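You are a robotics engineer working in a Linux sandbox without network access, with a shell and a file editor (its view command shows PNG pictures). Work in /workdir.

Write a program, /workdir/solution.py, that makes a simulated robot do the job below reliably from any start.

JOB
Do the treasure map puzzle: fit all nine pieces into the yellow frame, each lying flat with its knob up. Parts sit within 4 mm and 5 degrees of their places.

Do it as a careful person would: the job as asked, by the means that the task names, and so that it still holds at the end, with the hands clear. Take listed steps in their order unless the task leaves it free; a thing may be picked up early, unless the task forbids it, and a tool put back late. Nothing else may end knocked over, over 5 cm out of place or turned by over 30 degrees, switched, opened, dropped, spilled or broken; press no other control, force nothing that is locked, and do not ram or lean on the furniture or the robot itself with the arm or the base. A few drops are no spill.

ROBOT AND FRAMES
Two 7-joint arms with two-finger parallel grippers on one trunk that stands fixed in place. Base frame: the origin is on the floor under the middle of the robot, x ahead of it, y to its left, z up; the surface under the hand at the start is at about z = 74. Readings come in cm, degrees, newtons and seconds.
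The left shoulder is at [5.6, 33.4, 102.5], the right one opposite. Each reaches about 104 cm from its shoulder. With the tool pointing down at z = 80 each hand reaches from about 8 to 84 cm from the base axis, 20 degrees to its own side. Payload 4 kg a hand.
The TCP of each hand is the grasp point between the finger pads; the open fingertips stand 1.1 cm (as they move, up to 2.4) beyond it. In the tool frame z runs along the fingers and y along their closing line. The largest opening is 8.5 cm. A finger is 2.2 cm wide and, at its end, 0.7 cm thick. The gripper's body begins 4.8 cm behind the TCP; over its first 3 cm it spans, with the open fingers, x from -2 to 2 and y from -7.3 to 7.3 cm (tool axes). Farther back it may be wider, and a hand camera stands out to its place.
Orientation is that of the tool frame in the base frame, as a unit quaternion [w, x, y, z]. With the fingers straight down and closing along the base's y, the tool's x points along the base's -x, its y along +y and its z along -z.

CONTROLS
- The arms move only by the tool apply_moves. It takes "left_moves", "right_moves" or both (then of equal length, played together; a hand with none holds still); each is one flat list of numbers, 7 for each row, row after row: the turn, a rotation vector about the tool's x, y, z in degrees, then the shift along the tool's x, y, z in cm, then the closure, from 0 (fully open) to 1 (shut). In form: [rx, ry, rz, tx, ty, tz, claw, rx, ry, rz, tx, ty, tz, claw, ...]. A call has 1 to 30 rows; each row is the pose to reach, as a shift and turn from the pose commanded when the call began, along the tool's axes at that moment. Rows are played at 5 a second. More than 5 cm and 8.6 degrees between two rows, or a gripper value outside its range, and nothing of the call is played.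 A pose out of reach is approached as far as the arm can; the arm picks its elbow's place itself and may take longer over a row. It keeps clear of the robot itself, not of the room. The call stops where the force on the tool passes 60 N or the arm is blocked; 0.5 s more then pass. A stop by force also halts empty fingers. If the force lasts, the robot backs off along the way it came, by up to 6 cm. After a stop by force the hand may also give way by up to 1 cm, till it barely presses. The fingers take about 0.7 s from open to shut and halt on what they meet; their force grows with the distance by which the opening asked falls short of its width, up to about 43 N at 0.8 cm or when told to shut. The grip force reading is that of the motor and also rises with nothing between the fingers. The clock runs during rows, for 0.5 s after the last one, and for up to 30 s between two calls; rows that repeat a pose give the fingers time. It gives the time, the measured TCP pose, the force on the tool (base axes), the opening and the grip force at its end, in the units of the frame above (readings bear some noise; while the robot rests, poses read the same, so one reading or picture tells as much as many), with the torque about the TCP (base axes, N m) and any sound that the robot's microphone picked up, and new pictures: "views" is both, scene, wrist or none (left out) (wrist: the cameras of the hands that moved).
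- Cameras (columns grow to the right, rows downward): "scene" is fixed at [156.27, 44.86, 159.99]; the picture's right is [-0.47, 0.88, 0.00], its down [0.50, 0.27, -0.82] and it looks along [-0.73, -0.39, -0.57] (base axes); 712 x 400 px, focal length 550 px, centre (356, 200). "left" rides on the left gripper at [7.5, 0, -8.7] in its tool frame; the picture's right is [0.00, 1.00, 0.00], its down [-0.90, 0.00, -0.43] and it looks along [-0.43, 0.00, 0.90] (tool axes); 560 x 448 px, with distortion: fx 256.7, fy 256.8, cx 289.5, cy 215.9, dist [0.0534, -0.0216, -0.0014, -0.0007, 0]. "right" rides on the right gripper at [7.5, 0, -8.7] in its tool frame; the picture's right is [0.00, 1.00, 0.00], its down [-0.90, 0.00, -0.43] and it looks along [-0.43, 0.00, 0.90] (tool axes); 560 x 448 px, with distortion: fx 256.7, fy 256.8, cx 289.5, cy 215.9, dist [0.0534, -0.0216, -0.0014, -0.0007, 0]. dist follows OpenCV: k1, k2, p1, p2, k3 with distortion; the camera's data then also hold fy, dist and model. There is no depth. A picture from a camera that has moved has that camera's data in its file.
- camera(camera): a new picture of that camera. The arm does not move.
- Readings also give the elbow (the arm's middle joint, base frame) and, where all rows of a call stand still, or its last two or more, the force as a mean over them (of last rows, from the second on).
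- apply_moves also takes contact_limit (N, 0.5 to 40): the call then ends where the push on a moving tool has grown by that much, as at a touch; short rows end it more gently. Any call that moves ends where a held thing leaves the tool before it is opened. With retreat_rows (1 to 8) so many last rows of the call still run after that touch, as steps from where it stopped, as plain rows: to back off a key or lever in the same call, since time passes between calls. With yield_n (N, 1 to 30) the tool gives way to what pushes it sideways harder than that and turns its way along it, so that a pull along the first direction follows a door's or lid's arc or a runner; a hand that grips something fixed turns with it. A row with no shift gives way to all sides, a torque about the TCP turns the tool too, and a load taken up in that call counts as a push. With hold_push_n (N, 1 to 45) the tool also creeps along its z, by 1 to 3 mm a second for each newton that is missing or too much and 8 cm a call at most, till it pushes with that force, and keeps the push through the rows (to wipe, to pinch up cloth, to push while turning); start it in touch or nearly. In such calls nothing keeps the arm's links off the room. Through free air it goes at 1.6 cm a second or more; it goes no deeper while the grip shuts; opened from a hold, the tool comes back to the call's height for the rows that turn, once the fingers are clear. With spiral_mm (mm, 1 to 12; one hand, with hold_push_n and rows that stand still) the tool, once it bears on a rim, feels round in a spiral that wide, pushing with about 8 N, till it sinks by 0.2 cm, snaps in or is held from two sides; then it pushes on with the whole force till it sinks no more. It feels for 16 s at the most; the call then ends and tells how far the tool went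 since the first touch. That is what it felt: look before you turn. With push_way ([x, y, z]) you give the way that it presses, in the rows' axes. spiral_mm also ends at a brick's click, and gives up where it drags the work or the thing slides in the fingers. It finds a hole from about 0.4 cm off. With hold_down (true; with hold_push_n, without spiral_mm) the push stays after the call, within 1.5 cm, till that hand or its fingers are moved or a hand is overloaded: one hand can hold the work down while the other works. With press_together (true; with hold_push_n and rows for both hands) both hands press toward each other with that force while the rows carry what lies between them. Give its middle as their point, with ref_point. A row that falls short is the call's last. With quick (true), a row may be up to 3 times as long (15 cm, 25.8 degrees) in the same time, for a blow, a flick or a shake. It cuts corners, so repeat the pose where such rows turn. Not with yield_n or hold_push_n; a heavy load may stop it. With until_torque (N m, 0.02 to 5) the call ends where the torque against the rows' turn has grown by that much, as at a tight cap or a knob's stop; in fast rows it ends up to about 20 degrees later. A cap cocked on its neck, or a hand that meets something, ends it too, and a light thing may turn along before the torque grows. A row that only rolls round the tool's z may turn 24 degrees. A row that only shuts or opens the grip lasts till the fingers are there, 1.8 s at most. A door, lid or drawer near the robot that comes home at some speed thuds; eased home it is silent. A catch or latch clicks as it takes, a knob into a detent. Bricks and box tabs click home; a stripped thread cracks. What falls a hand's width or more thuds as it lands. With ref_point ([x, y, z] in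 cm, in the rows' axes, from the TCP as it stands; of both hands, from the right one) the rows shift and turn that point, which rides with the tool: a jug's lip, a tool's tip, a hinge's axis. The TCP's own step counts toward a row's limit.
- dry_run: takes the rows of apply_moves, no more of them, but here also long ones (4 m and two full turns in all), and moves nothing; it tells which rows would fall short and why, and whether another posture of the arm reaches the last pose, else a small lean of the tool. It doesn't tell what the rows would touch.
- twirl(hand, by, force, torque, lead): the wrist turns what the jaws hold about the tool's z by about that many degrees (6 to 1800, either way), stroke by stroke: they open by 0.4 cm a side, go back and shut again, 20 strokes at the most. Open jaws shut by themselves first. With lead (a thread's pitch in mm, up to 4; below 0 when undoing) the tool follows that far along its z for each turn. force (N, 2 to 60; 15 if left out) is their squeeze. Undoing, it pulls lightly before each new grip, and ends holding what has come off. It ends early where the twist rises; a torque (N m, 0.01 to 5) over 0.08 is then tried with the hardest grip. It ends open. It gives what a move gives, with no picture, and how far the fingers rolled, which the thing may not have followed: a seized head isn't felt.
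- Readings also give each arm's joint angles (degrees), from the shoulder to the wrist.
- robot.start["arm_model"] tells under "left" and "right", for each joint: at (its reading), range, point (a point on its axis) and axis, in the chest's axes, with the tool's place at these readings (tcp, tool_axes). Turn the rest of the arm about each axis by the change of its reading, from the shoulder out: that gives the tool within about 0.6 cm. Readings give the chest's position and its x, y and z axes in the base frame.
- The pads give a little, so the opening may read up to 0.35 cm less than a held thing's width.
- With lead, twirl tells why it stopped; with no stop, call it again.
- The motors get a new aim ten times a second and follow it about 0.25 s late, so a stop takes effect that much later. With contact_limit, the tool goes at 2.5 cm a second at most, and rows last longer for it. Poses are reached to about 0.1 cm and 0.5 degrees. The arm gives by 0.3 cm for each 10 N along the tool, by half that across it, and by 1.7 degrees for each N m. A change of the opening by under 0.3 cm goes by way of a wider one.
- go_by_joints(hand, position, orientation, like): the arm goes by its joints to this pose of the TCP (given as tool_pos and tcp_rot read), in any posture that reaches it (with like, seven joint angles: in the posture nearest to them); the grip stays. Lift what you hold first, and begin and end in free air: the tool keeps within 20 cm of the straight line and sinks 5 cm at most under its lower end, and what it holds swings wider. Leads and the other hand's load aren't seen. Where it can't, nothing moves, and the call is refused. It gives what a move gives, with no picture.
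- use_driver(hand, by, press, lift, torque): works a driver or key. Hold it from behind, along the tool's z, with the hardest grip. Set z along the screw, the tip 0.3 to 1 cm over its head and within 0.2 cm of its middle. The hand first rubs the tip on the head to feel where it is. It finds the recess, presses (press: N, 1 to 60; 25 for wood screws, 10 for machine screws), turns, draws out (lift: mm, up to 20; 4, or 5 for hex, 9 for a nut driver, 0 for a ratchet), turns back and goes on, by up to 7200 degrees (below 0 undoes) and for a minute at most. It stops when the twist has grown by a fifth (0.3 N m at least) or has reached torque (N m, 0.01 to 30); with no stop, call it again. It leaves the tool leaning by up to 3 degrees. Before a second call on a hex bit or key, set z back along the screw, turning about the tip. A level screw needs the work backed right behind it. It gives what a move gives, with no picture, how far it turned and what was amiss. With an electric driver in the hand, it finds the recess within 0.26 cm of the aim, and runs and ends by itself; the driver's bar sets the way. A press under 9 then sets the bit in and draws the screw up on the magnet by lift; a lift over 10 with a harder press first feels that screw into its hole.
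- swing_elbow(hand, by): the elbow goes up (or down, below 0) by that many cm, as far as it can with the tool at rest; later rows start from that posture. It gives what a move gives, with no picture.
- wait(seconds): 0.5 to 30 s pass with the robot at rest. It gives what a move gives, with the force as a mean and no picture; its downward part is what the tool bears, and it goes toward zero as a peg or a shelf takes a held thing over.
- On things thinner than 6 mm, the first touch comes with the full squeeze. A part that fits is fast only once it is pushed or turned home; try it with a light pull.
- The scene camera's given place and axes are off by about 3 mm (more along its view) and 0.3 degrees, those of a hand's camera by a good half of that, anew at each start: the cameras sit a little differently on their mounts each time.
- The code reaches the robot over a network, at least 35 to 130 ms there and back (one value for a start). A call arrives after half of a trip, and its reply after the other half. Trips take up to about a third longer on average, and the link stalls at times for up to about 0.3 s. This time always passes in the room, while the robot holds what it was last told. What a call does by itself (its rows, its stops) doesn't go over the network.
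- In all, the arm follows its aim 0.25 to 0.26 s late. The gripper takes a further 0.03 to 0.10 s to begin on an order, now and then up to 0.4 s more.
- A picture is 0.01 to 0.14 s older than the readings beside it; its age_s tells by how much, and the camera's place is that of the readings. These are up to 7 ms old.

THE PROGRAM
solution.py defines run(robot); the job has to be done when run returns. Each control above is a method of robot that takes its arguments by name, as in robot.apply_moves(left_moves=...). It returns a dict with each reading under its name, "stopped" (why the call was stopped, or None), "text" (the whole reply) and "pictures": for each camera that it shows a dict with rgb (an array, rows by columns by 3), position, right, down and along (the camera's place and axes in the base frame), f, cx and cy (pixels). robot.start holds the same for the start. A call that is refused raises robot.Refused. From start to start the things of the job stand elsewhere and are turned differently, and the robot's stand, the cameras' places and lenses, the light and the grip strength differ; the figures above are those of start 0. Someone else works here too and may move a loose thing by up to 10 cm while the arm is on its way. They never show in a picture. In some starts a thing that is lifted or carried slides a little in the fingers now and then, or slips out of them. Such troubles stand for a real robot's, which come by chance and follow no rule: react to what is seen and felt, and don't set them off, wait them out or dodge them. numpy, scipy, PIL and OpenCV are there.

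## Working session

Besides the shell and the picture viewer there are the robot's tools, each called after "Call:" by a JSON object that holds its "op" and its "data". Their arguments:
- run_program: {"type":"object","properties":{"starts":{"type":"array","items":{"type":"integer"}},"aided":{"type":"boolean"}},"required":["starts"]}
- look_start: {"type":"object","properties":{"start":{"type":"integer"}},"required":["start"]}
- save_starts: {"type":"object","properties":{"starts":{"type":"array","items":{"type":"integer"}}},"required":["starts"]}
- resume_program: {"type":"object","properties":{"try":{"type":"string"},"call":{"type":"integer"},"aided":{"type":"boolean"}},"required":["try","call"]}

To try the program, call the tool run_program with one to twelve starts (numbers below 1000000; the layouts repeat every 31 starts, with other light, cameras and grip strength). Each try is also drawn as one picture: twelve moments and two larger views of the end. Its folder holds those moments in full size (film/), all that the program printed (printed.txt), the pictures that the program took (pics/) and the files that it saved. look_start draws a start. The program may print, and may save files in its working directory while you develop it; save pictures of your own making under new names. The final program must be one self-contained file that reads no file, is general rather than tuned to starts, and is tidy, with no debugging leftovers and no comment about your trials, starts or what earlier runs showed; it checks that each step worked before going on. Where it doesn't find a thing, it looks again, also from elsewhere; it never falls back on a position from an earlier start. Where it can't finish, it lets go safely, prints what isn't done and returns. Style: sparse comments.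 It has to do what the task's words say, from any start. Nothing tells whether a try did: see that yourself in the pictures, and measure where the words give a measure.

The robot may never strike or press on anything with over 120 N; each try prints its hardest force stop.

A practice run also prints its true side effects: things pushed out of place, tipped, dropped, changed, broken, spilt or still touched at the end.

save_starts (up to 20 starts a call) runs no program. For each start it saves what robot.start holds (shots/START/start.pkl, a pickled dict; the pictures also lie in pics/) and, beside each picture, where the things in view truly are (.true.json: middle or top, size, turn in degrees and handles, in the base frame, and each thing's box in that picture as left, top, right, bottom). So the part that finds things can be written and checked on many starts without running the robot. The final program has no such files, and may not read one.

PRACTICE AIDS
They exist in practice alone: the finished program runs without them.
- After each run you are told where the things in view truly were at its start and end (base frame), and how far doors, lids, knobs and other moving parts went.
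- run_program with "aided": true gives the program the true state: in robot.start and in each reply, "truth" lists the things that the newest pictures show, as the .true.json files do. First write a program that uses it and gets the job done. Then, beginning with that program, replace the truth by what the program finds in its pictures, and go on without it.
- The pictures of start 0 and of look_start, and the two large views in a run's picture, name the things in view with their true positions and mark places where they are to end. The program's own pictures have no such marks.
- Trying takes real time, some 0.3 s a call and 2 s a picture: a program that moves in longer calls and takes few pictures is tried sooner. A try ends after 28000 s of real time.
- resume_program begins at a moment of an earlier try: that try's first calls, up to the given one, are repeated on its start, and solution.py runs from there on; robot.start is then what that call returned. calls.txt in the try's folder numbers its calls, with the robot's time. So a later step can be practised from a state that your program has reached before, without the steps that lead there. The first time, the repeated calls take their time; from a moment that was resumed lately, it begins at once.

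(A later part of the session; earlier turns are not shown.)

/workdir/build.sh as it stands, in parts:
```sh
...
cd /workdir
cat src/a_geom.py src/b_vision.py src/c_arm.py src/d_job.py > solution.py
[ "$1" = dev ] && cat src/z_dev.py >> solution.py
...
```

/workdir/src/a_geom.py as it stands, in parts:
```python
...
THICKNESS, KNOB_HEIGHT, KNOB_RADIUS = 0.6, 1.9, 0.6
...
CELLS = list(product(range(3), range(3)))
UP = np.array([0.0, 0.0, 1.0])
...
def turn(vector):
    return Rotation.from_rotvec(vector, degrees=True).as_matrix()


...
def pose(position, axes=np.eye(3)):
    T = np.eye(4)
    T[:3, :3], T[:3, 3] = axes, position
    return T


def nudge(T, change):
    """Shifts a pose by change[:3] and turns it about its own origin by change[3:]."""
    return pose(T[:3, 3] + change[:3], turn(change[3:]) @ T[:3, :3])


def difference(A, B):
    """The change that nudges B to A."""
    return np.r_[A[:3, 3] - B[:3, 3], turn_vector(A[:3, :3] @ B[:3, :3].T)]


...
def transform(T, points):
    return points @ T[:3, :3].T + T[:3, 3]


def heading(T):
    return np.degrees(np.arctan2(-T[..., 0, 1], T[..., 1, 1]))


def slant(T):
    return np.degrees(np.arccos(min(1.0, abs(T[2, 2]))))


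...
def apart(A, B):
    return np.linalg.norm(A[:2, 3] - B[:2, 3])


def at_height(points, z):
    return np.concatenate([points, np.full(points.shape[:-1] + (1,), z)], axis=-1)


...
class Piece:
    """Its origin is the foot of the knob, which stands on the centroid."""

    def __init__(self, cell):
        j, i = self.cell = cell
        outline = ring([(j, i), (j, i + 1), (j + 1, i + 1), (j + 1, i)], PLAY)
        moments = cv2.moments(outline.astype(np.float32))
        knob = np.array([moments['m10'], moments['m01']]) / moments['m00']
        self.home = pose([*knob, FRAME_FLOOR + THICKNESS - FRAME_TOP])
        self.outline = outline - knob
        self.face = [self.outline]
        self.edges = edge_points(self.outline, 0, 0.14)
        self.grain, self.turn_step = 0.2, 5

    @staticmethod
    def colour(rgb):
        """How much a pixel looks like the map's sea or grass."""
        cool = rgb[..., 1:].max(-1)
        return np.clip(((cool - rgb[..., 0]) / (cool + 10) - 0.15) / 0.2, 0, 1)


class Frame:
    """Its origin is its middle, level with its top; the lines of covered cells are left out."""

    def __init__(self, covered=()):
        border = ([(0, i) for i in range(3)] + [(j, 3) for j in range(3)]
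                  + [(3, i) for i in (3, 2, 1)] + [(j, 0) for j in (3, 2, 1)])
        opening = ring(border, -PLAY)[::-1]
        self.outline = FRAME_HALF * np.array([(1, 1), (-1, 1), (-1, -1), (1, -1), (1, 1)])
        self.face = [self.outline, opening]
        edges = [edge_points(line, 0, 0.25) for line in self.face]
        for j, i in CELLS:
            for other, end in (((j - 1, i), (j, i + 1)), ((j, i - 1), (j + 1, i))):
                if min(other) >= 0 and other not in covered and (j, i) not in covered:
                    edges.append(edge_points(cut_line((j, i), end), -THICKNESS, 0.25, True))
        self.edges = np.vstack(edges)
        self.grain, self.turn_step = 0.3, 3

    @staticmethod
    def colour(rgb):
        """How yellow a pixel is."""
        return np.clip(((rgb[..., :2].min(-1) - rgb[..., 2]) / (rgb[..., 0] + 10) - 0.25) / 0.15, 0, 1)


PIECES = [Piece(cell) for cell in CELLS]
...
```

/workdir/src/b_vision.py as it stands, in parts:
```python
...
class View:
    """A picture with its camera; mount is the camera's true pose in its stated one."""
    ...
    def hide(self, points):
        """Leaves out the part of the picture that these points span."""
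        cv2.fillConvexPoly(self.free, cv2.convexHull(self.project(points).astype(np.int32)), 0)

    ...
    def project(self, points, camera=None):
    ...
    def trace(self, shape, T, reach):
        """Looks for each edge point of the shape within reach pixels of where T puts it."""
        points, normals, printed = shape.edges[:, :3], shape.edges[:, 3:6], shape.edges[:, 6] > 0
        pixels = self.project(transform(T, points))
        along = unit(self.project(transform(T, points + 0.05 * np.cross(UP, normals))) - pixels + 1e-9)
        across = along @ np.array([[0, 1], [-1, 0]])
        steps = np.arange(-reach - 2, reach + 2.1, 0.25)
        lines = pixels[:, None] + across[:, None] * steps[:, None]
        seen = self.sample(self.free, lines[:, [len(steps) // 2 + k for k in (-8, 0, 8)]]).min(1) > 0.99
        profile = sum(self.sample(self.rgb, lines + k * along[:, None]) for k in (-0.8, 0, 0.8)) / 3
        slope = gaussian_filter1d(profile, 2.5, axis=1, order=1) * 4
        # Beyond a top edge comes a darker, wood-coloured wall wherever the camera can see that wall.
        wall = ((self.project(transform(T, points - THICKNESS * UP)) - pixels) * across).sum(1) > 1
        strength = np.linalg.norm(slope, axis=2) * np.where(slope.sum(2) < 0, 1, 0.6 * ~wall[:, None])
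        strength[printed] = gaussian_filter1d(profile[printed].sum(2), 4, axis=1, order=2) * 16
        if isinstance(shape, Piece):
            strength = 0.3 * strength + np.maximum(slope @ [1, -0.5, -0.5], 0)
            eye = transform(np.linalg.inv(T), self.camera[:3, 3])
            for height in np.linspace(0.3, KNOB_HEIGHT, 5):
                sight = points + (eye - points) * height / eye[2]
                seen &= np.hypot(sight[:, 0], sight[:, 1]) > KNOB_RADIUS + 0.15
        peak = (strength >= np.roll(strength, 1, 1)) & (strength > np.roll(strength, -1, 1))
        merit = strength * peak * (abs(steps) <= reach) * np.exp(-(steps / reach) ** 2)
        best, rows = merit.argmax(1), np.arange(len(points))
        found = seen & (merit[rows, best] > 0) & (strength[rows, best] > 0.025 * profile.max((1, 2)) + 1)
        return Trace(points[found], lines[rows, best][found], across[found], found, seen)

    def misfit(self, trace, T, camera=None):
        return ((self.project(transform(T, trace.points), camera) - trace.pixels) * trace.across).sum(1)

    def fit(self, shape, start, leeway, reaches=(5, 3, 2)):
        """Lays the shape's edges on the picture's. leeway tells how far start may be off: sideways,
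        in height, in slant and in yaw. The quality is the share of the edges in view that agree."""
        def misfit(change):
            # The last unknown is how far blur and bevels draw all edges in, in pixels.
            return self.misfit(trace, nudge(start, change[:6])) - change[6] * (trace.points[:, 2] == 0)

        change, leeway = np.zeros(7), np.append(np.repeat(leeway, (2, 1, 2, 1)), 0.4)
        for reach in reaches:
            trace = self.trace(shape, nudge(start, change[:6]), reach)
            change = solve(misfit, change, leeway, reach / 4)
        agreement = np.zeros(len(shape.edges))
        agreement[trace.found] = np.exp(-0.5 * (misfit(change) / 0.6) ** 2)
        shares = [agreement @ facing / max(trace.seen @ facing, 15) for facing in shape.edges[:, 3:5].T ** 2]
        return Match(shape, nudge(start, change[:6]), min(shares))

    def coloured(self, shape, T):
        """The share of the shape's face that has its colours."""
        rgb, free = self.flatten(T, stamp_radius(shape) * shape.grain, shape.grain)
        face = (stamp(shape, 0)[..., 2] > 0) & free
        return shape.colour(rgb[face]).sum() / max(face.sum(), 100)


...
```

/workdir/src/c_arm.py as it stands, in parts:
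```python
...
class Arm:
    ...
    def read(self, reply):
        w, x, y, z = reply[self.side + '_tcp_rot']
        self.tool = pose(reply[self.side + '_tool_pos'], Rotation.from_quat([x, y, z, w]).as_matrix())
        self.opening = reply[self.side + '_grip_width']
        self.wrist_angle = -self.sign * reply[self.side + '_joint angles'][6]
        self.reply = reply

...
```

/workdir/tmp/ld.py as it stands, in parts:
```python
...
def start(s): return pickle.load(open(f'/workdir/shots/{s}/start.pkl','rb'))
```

View /workdir/runs/008_start26/film.png

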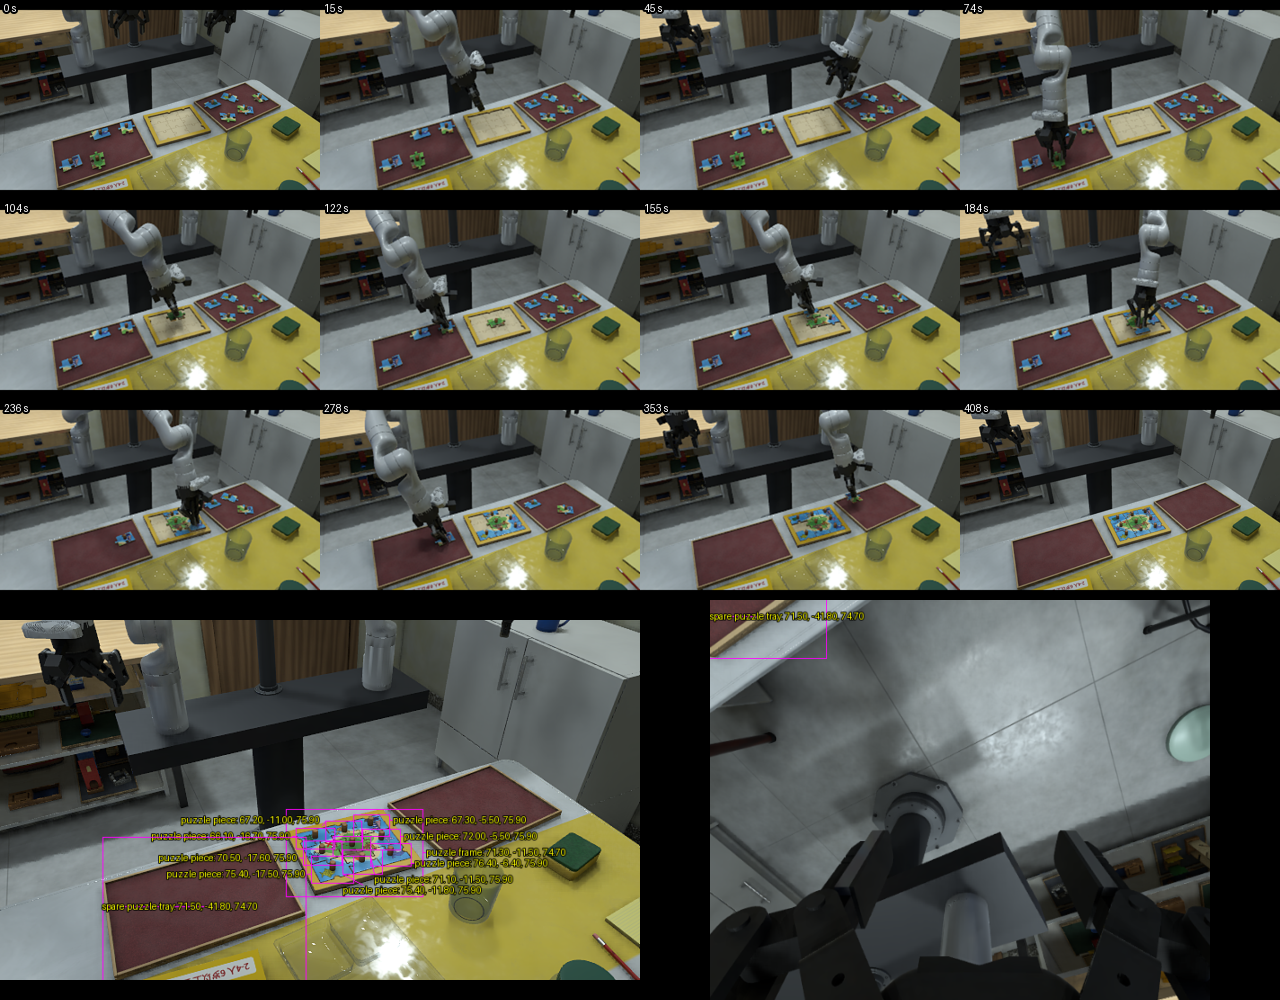

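```bash
cd /workdir && cat > tmp/rp.py <<'EOF'
import sys,pickle,glob,time
exec(''.join(open('/workdir/src/%s.py'%n).read() for n in ('a_geom','b_vision','c_arm','d_job')))
np.set_printoptions(precision=2,suppress=True,linewidth=200)
def P(T): return '(%.2f %.2f %.2f y%.1f s%.1f)'%(*T[:3,3],heading(T),slant(T))
def recs(run): return pickle.load(open(f'/workdir/runs/{run}/rec.pkl','rb'))
def mk(r):
    pic=dict(r['pic']); pic['rgb']=cv2.imdecode(pic['rgb'],cv2.IMREAD_COLOR)
    return View(pic,r['mount'],r['opening'])
def get(run,n):
    r=[r for r in recs(run) if r['n']==n][0]; return mk(r),r
def wr(p,im): cv2.imwrite(p,im[...,::-1] if im.ndim==3 else im)
def overlay(v,items,scale=1,mask=False):
    im=v.rgb.copy()
    if mask: im[v.free==0]=im[v.free==0]*.6+(70,0,70)
    im=cv2.resize(im,None,fx=scale,fy=scale,interpolation=cv2.INTER_CUBIC).clip(0,255).astype(np.uint8)
    for sh,T in items:
        for p in v.project(transform(T,sh.edges[:,:3])):
            x,y=np.round((p+.5)*scale-.5).astype(int)
            if 0<=y<im.shape[0] and 0<=x<im.shape[1]: im[y,x]=(255,0,0)
    return im
def zoom(v,sh,T,S=4,half=(90,70),reach=3):
    c=np.round(v.project(T[:3,3])).astype(int); x0,y0=c-half
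    im=cv2.getRectSubPix(v.rgb.astype(np.uint8),(2*half[0]+1,2*half[1]+1),(float(c[0]),float(c[1]))).astype(float)
    im=cv2.resize(im*min(2,220/np.percentile(im,98)),None,fx=S,fy=S,interpolation=cv2.INTER_CUBIC).clip(0,255).astype(np.uint8)
    t=v.trace(sh,T,reach)
    f=lambda p:tuple(np.round((p-(x0,y0)+.5)*S-.5).astype(int))
    for p in v.project(transform(T,sh.edges[t.seen,:3])): cv2.circle(im,f(p),1,(255,0,0),-1)
    for p in t.pixels: cv2.circle(im,f(p),1,(255,255,0),-1)
    return im
EOF
cat > tmp/u1.py <<'EOF'
from rp import *
v,r=get('008_start26',14)
for k,T,q in r['fits']:
    if q>.8: print(k,P(T),round(q,2),round(v.coloured(PIECES[k],T),2))
v2,r2=get('008_start26',22)
wr('/workdir/tmp/a.jpg',np.hstack([overlay(v,[]),overlay(v2,[(PIECES[4],r2['tool']@r2['held'][1])])]))
EOF
cd tmp && python3 u1.py; cd ..; for s in 0 14; do echo "--- $s"; grep -E 'Setback|STOP|WIGGLE|short|SOUND|mount|recognise r 20' runs/008_start$s/printed.txt | cut -c1-160; grep -oE 'frame (True|False) q [0-9.]+ [0-9.]+' runs/008_start$s/printed.txt | awk '{printf "%s ", $5}'; echo; done
```

```text
8 (66.70 17.87 75.37 y-145.2 s0.0) 0.92 0.35
8 (66.69 17.87 75.36 y-145.3 s1.4) 0.93 0.35
1 (77.38 8.93 75.46 y-120.3 s0.0) 0.87 0.4
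1 (77.35 8.96 75.54 y-120.6 s1.1) 0.9 0.4
7 (72.67 30.31 75.53 y-3.6 s0.0) 0.86 0.4
7 (72.66 30.30 75.54 y-3.9 s1.1) 0.88 0.4
2 (67.53 8.10 75.34 y94.8 s0.0) 0.92 0.09
2 (67.53 8.06 75.24 y94.9 s1.0) 0.95 0.09
5 (76.59 18.71 75.46 y54.7 s0.0) 0.9 0.39
5 (76.57 18.72 75.51 y54.3 s1.5) 0.93 0.39
--- 0
[7 20s] mount right [ 0.21  0.21  0.04  0.04 -0.01 -0.02]
[8 24s] recognise r 20 [ 66.38 -35.71  75.4 ] 3:0.95 6:0.91 0:0.88 4:0.82 8:0.44 2:0.42 5:0.42
[13 44s] mount left [-0.14  0.24 -0.6  -0.19  0.11  0.02]
[14 49s] recognise r 20 [66.38 24.29 75.4 ] 2:0.94 8:0.92 7:0.91 5:0.90 1:0.89 7:0.67 3:0.54
[35 105s]    WIGGLE 0.12 [ 0.02 -0.01 -0.03 -0.04 -0.17 -0.16]
Setback: the piece of row 1, column 2 does not lie as it did
[52 147s] recognise r 20 [67.37 34.72 75.4 ] 2:0.94 7:0.93 8:0.92 1:0.87 7:0.70 6:0.43 6:0.39
[61 174s]    WIGGLE 0.12 [ 0.1  -0.02 -0.05  0.43  0.11  0.12]
[73 200s]    WIGGLE 0.12 [-0.09  0.07 -0.07 -0.09  0.4  -0.21]
[87 234s]    WIGGLE 0.12 [ 0.05 -0.05 -0.02  0.26 -0.22  0.25]
[102 269s]    WIGGLE 0.12 [ 0.    0.04 -0.02 -0.3  -0.07 -0.29]
[137 356s]    WIGGLE 0.12 [ 0.06 -0.06 -0.03  0.22 -0.19  0.35]
0.85 0.88 0.83 0.84 0.86 0.82 0.71 0.64 0.74 0.53 0.46 0.59 0.68 0.74 0.73 0.67 0.70 0.66 0.75 0.72 0.79 0.63 0.49 0.54 0.40 0.57 0.38 0.71 0.60 0.70 0.80 0.77 0.77 0.71 
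--- 14
[7 21s] mount right [ 0.14  0.17  0.44 -0.14  0.12  0.02]
[8 25s] recognise r 20 [ 54.87 -43.17  75.4 ] 6:0.92 4:0.91 3:0.91 0:0.87 5:0.43 6:0.43 8:0.42
[13 44s] mount left [-0.04  0.17 -0.23 -0.11  0.09  0.01]
[14 48s] recognise r 20 [54.87 16.83 75.4 ] 2:0.96 7:0.91 8:0.89 5:0.88 1:0.87 7:0.67 3:0.53
[70 185s]    WIGGLE 0.12 [-0.01 -0.13 -0.05  0.18  0.01 -0.19]
[94 242s]    WIGGLE 0.12 [-0.01 -0.04 -0.03  0.16 -0.33  0.26]
[109 279s]    WIGGLE 0.12 [0.   0.01 0.07 0.1  0.15 0.08]
0.86 0.90 0.88 0.87 0.90 0.86 0.82 0.76 0.83 0.66 0.66 0.68 0.77 0.71 0.73 0.73 0.71 0.74 0.63 0.59 0.64 0.73 0.67 0.64 0.83 0.75 0.88 0.65 0.72 0.58 0.44 0.56 0.72 0.86 
```

View /workdir/tmp/a.jpg

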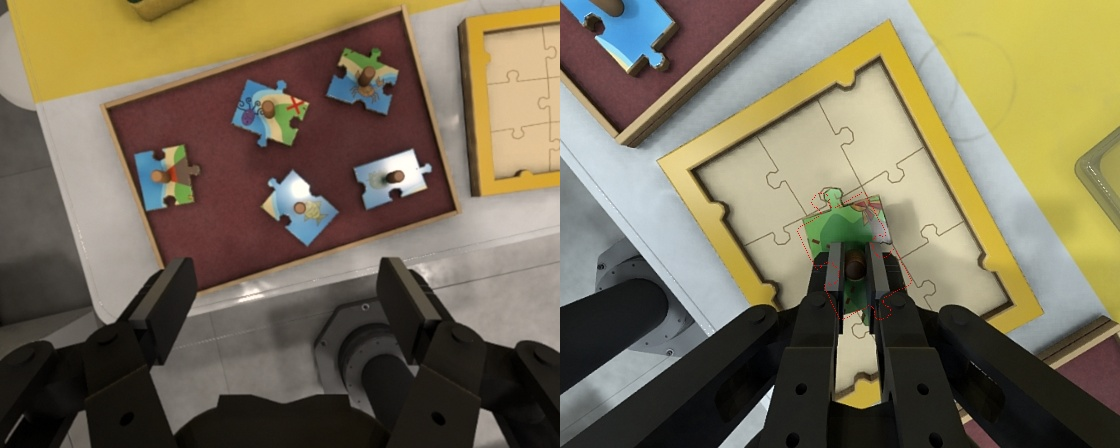

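```bash
cd /workdir && grep -B4 -A6 Setback runs/008_start0/printed.txt | cut -c1-200; grep -E 'frame True q 0\.[34]' runs/008_start0/printed.txt runs/008_start14/printed.txt runs/008_start26/printed.txt | cut -c1-170; cat > tmp/u2.py <<'EOF'
from rp import *
import re
ims=[]
for run in ('008_start0','008_start14'):
    for l in open(f'/workdir/runs/{run}/printed.txt'):
        m=re.match(r'\[(\d+) .*frame True q 0\.[34]',l)
        if m:
            v,r=get(run,int(m[1])); sh=Frame([CELLS[k] for k in r['seated']])
            if r['held']:
                T=r['tool']@r['held'][1]; v.hide(transform(T, np.vstack([at_height(1.04 * PIECES[r['held'][0]].outline, z) for z in (0, -THICKNESS)])))
            F=[f for f in r['fits'] if f[0]=='F']; F=F[-1][1] if F else r['frame']
            im=overlay(v,[],mask=True); t=v.trace(sh,F,2); e=abs(v.misfit(t,F))
            for p in v.project(transform(F,sh.edges[t.seen,:3])): cv2.circle(im,tuple(p.round().astype(int)),1,(255,0,0),-1)
            for p in t.pixels[e<.7]: cv2.circle(im,tuple(p.round().astype(int)),1,(0,255,0),-1)
            ims.append(im)
ims=(ims+[ims[0]*0]*6)[:6]
wr('/workdir/tmp/a.jpg',np.vstack([np.hstack(ims[:3]),np.hstack(ims[3:])]))
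EOF
cd tmp; python3 u2.py
```

```text
[50 139s]    frame True q 0.73 0.73 (66.20 -5.72 75.40 y6.9 s0.0) TRUE(66.30 -5.90 75.40 y7.0 s0.0) tilt 0
[50 139s]    sits 5 True q 0.69 [-0.07 -0.05 -0.    0.39] (72.27 -5.27 75.32 y7.3 s0.0) TRUE(72.31 -5.48 75.27 y8.0 s0.0) tilt 0
[50 139s] == PIECE 7 left cost 0.5 tilt 20 twist -78 57 stretch 61 64 goal (65.56 -1.28 75.32 y6.9 s0.0)
[51 144s] recognise r 1.6 [67.37 34.72 75.55] 
Setback: the piece of row 1, column 2 does not lie as it did
[52 147s] recognise r 20 [67.37 34.72 75.4 ] 2:0.94 7:0.93 8:0.92 1:0.87 7:0.70 6:0.43 6:0.39
[52 147s]       2 (62.31 16.14 75.31 y83.7 s0.0) TRUE(62.36 16.30 75.37 y83.0 s0.0) tilt 0
[52 147s]       7 (73.59 32.90 75.57 y-88.8 s0.0) TRUE(73.56 32.78 75.37 y-89.0 s0.0) tilt 0
[52 147s]       8 (63.40 25.89 75.37 y-156.6 s0.0) TRUE(63.42 25.85 75.37 y-157.0 s0.0) tilt 0
[52 147s]       1 (72.15 15.01 75.36 y-131.5 s0.0) TRUE(72.08 15.14 75.37 y-132.0 s0.0) tilt 0
[52 147s] == PIECE 7 left cost 4.5 tilt 20 twist -69 57 stretch 65 64 goal (65.56 -1.28 75.32 y6.9 s0.0)
runs/008_start0/printed.txt:[33 100s]    frame True q 0.46 0.46 (66.30 -6.01 75.40 y6.9 s0.0) TRUE(66.30 -5.90 75.40 y7.0 s0.0) tilt 0
runs/008_start0/printed.txt:[98 260s]    frame True q 0.38 0.40 (66.36 -5.96 75.40 y6.9 s0.0) TRUE(66.30 -5.90 75.40 y7.0 s0.0) tilt 0
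runs/008_start0/printed.txt:[105 273s]    frame True q 0.39 0.38 (66.26 -5.84 75.40 y6.6 s0.0) TRUE(66.20 -5.80 75.40 y7.0 s0.0) tilt 0
runs/008_start14/printed.txt:[118 300s]    frame True q 0.42 0.44 (54.74 -13.49 75.40 y-89.3 s0.0) TRUE(54.70 -13.50 75.40 y-89.0 s0.0) tilt 0
```

View /workdir/tmp/a.jpg

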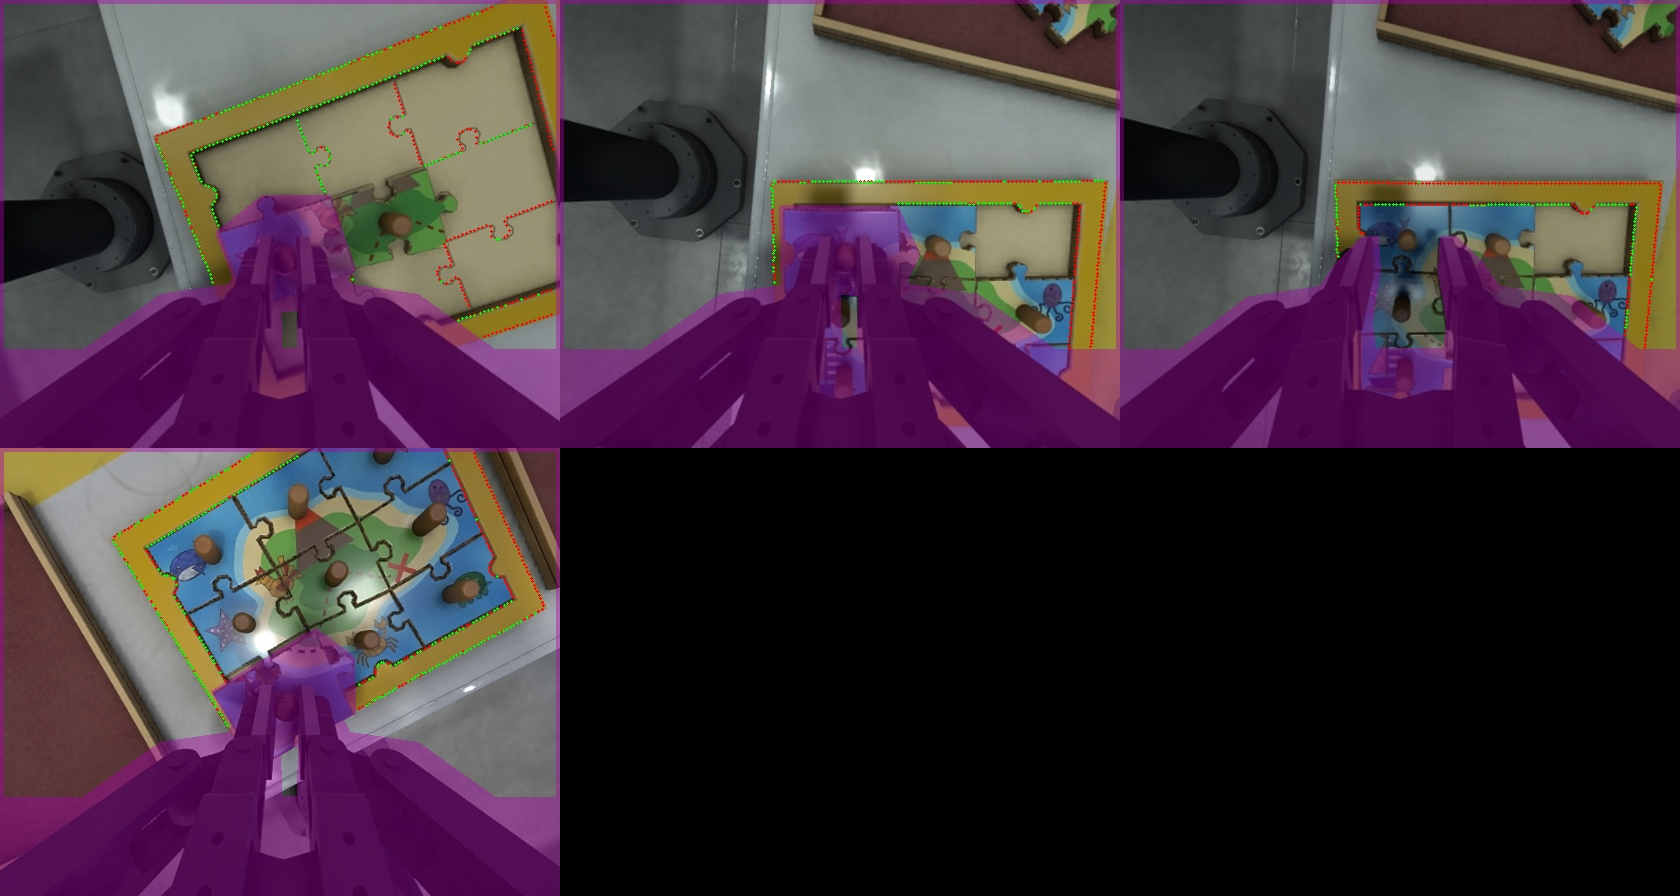

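```bash
cd /workdir && cat > tmp/u3.py <<'EOF'
from rp import *
runs=sys.argv[1:]
Q={}
for run in runs:
    for r in recs(run):
        v=mk(r)
        if r['frame'] is None: continue
        seated=r['seated']; sh=Frame([CELLS[k] for k in seated])
        if r['held']:
            k=r['held'][0]; fs=[f for f in r['fits'] if f[0]==k]
            if fs:
                T=max(fs,key=lambda f:f[2])[1]; T0=pose(T[:3,3],turn(heading(T)*UP))
                if r['truth'].get(k) and r['truth'][k][1]<=1:
                    a=v.fit(PIECES[k],T0,(.6,.6,.7,6)); b=v.fit(PIECES[k],T0,(.6,.6,10,6))
                    Q.setdefault('held',[]).append(a.quality); Q.setdefault('held gain',[]).append(b.quality-a.quality); Q.setdefault('held slant',[]).append(slant(b.pose))
                v.hide(transform(T, np.vstack([at_height(1.04 * PIECES[k].outline, z) for z in (0, -THICKNESS)])))
        if r['by'] in ('sight','insert'):
            m=v.fit(sh,r['frame'],(.4,.03,.1,1)); Q.setdefault('frame',[]).append(m.quality)
            for name_,d in (('shift1',[1,0,0,0,0,0]),('shift2',[0,2,0,0,0,0]),('shift5',[4,3,0,0,0,8])):
                w=max((v.fit(sh,nudge(m.pose,np.array(d,float)),(.4,.03,.1,1),re) for re in ((5,3,2),(12,8,5,3,2))),key=lambda m:m.quality)
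                if apart(w.pose,m.pose)>.25: Q.setdefault('frame wrong '+name_,[]).append(w.quality)
for k,q in Q.items(): print(k,len(q),np.percentile(q,[0,5,25,50,75,95,100]))
EOF
cd tmp; python3 u3.py 008_start0 008_start14 008_start26; cd ..
python3 - <<'EOF'
s=open('src/b_vision.py').read()
s=s.replace('''        strength[printed] = gaussian_filter1d(profile[printed].sum(2), 4, axis=1, order=2) * 16
        if isinstance(shape, Piece):
            strength = 0.3 * strength + np.maximum(slope @ [1, -0.5, -0.5], 0)
''','''        strength = 0.3 * strength + np.maximum(-slope @ shape.tint, 0)
        strength[printed] = gaussian_filter1d(profile[printed].sum(2), 4, axis=1, order=2) * 16
        if isinstance(shape, Piece):
''')
s=s.replace('''        agreement = np.zeros(len(shape.edges))
        agreement[trace.found] = np.exp(-0.5 * (misfit(change) / 0.6) ** 2)
''','''        tolerance = max(0.6, 0.045 * self.focal[0] / abs(self.camera[2, 3] - start[2, 3]))
        agreement = np.zeros(len(shape.edges))
        agreement[trace.found] = np.exp(-0.5 * (misfit(change) / tolerance) ** 2)
''')
open('src/b_vision.py','w').write(s)
s=open('src/a_geom.py').read()
s=s.replace('''on the centroid."""
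''','''on the centroid."""
    grain, turn_step, tint = 0.2, 5, np.array([-1, 0.5, 0.5])
''').replace('''are left out."""
''','''are left out."""
    grain, turn_step, tint = 0.3, 3, np.array([0.5, 0.5, -1])
''').replace("        self.grain, self.turn_step = 0.2, 5\n","").replace("        self.grain, self.turn_step = 0.3, 3\n","")
open('src/a_geom.py','w').write(s)
EOF
echo; cd tmp; python3 u3.py 008_start0 008_start14 008_start26
```

```text
held 49 [0.57 0.63 0.7  0.74 0.77 0.83 0.89]
held gain 49 [-0.09 -0.01  0.    0.02  0.06  0.12  0.15]
held slant 49 [0.12 0.4  1.06 1.49 2.05 2.94 3.82]
frame 82 [0.38 0.53 0.65 0.71 0.74 0.8  0.88]
frame wrong shift1 81 [0.01 0.02 0.17 0.25 0.31 0.41 0.59]
frame wrong shift2 82 [0.   0.1  0.22 0.29 0.35 0.47 0.6 ]
frame wrong shift5 82 [0.   0.01 0.03 0.05 0.07 0.11 0.15]

held 49 [0.68 0.71 0.77 0.8  0.84 0.89 0.93]
held gain 49 [-0.06 -0.01 -0.    0.01  0.06  0.1   0.14]
held slant 49 [0.12 0.4  1.06 1.49 2.05 2.94 3.82]
frame 82 [0.42 0.5  0.73 0.79 0.83 0.88 0.94]
frame wrong shift1 80 [0.   0.   0.03 0.23 0.29 0.38 0.61]
frame wrong shift2 82 [0.   0.05 0.11 0.21 0.31 0.4  0.6 ]
frame wrong shift5 82 [0.   0.01 0.03 0.05 0.07 0.1  0.13]
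```

```bash
cd /workdir && cat > tmp/u4.py <<'EOF'
from rp import *
ims=[]
for run in sys.argv[1:]:
    for r in recs(run):
        if r['by'] not in ('sight','insert'): continue
        v=mk(r); sh=Frame([CELLS[k] for k in r['seated']])
        if r['held']:
            k=r['held'][0]; fs=[f for f in r['fits'] if f[0]==k]
            if fs:
                T=max(fs,key=lambda f:f[2])[1]
                v.hide(transform(T, np.vstack([at_height(1.04 * PIECES[k].outline, z) for z in (0, -THICKNESS)])))
        m=v.fit(sh,r['frame'],(.4,.03,.1,1))
        if m.quality<.62:
            m2=v.fit(sh,m.pose,(.4,.3,1,1)); print(run,r['n'],r['side'],round(m.quality,2),round(m2.quality,2),difference(m2.pose,m.pose),r['pic']['age_s'])
            F=m.pose; im=overlay(v,[],scale=2); t=v.trace(sh,F,2); e=v.misfit(t,F)
            for p in v.project(transform(F,sh.edges[t.seen,:3])): cv2.circle(im,tuple((2*p+.5).round().astype(int)),1,(0,0,0),-1)
            for p,x in zip(t.pixels,e): cv2.circle(im,tuple((2*p+.5).round().astype(int)),2,(0,255,0) if abs(x)<.8 else (255,0,0) if x>0 else (0,0,255),-1)
            ims.append(im[:700])
ims=(ims+[ims[0]*0]*4)[:4]
wr('/workdir/tmp/a.jpg',np.vstack([np.hstack(ims[:2]),np.hstack(ims[2:])]))
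EOF
cd tmp; python3 u4.py 008_start0 008_start14 008_start26
```

```text
008_start0 32 right 0.48 0.78 [-0.1  -0.04  0.15  0.14  0.06  0.23] 0.041
008_start0 33 right 0.42 0.78 [ 0.02 -0.05  0.16  0.14  0.02 -0.05] 0.039
008_start0 38 right 0.49 0.81 [-0.08 -0.03  0.14  0.14  0.09  0.18] 0.038
008_start0 90 right 0.59 0.85 [ 0.   -0.    0.07 -0.07 -0.1   0.16] 0.029
008_start0 98 right 0.46 0.76 [-0.15 -0.02  0.1   0.13 -0.18 -0.02] 0.041
008_start0 105 right 0.5 0.7 [-0.13 -0.02  0.11  0.   -0.19 -0.03] 0.029
008_start14 118 right 0.51 0.86 [ 0.    0.1   0.06 -0.22 -0.03  0.15] 0.024
008_start26 125 right 0.59 0.88 [-0.1   0.02  0.1  -0.03 -0.15 -0.03] 0.048
008_start26 126 right 0.54 0.84 [-0.11  0.02  0.11  0.04 -0.15  0.03] 0.041
```

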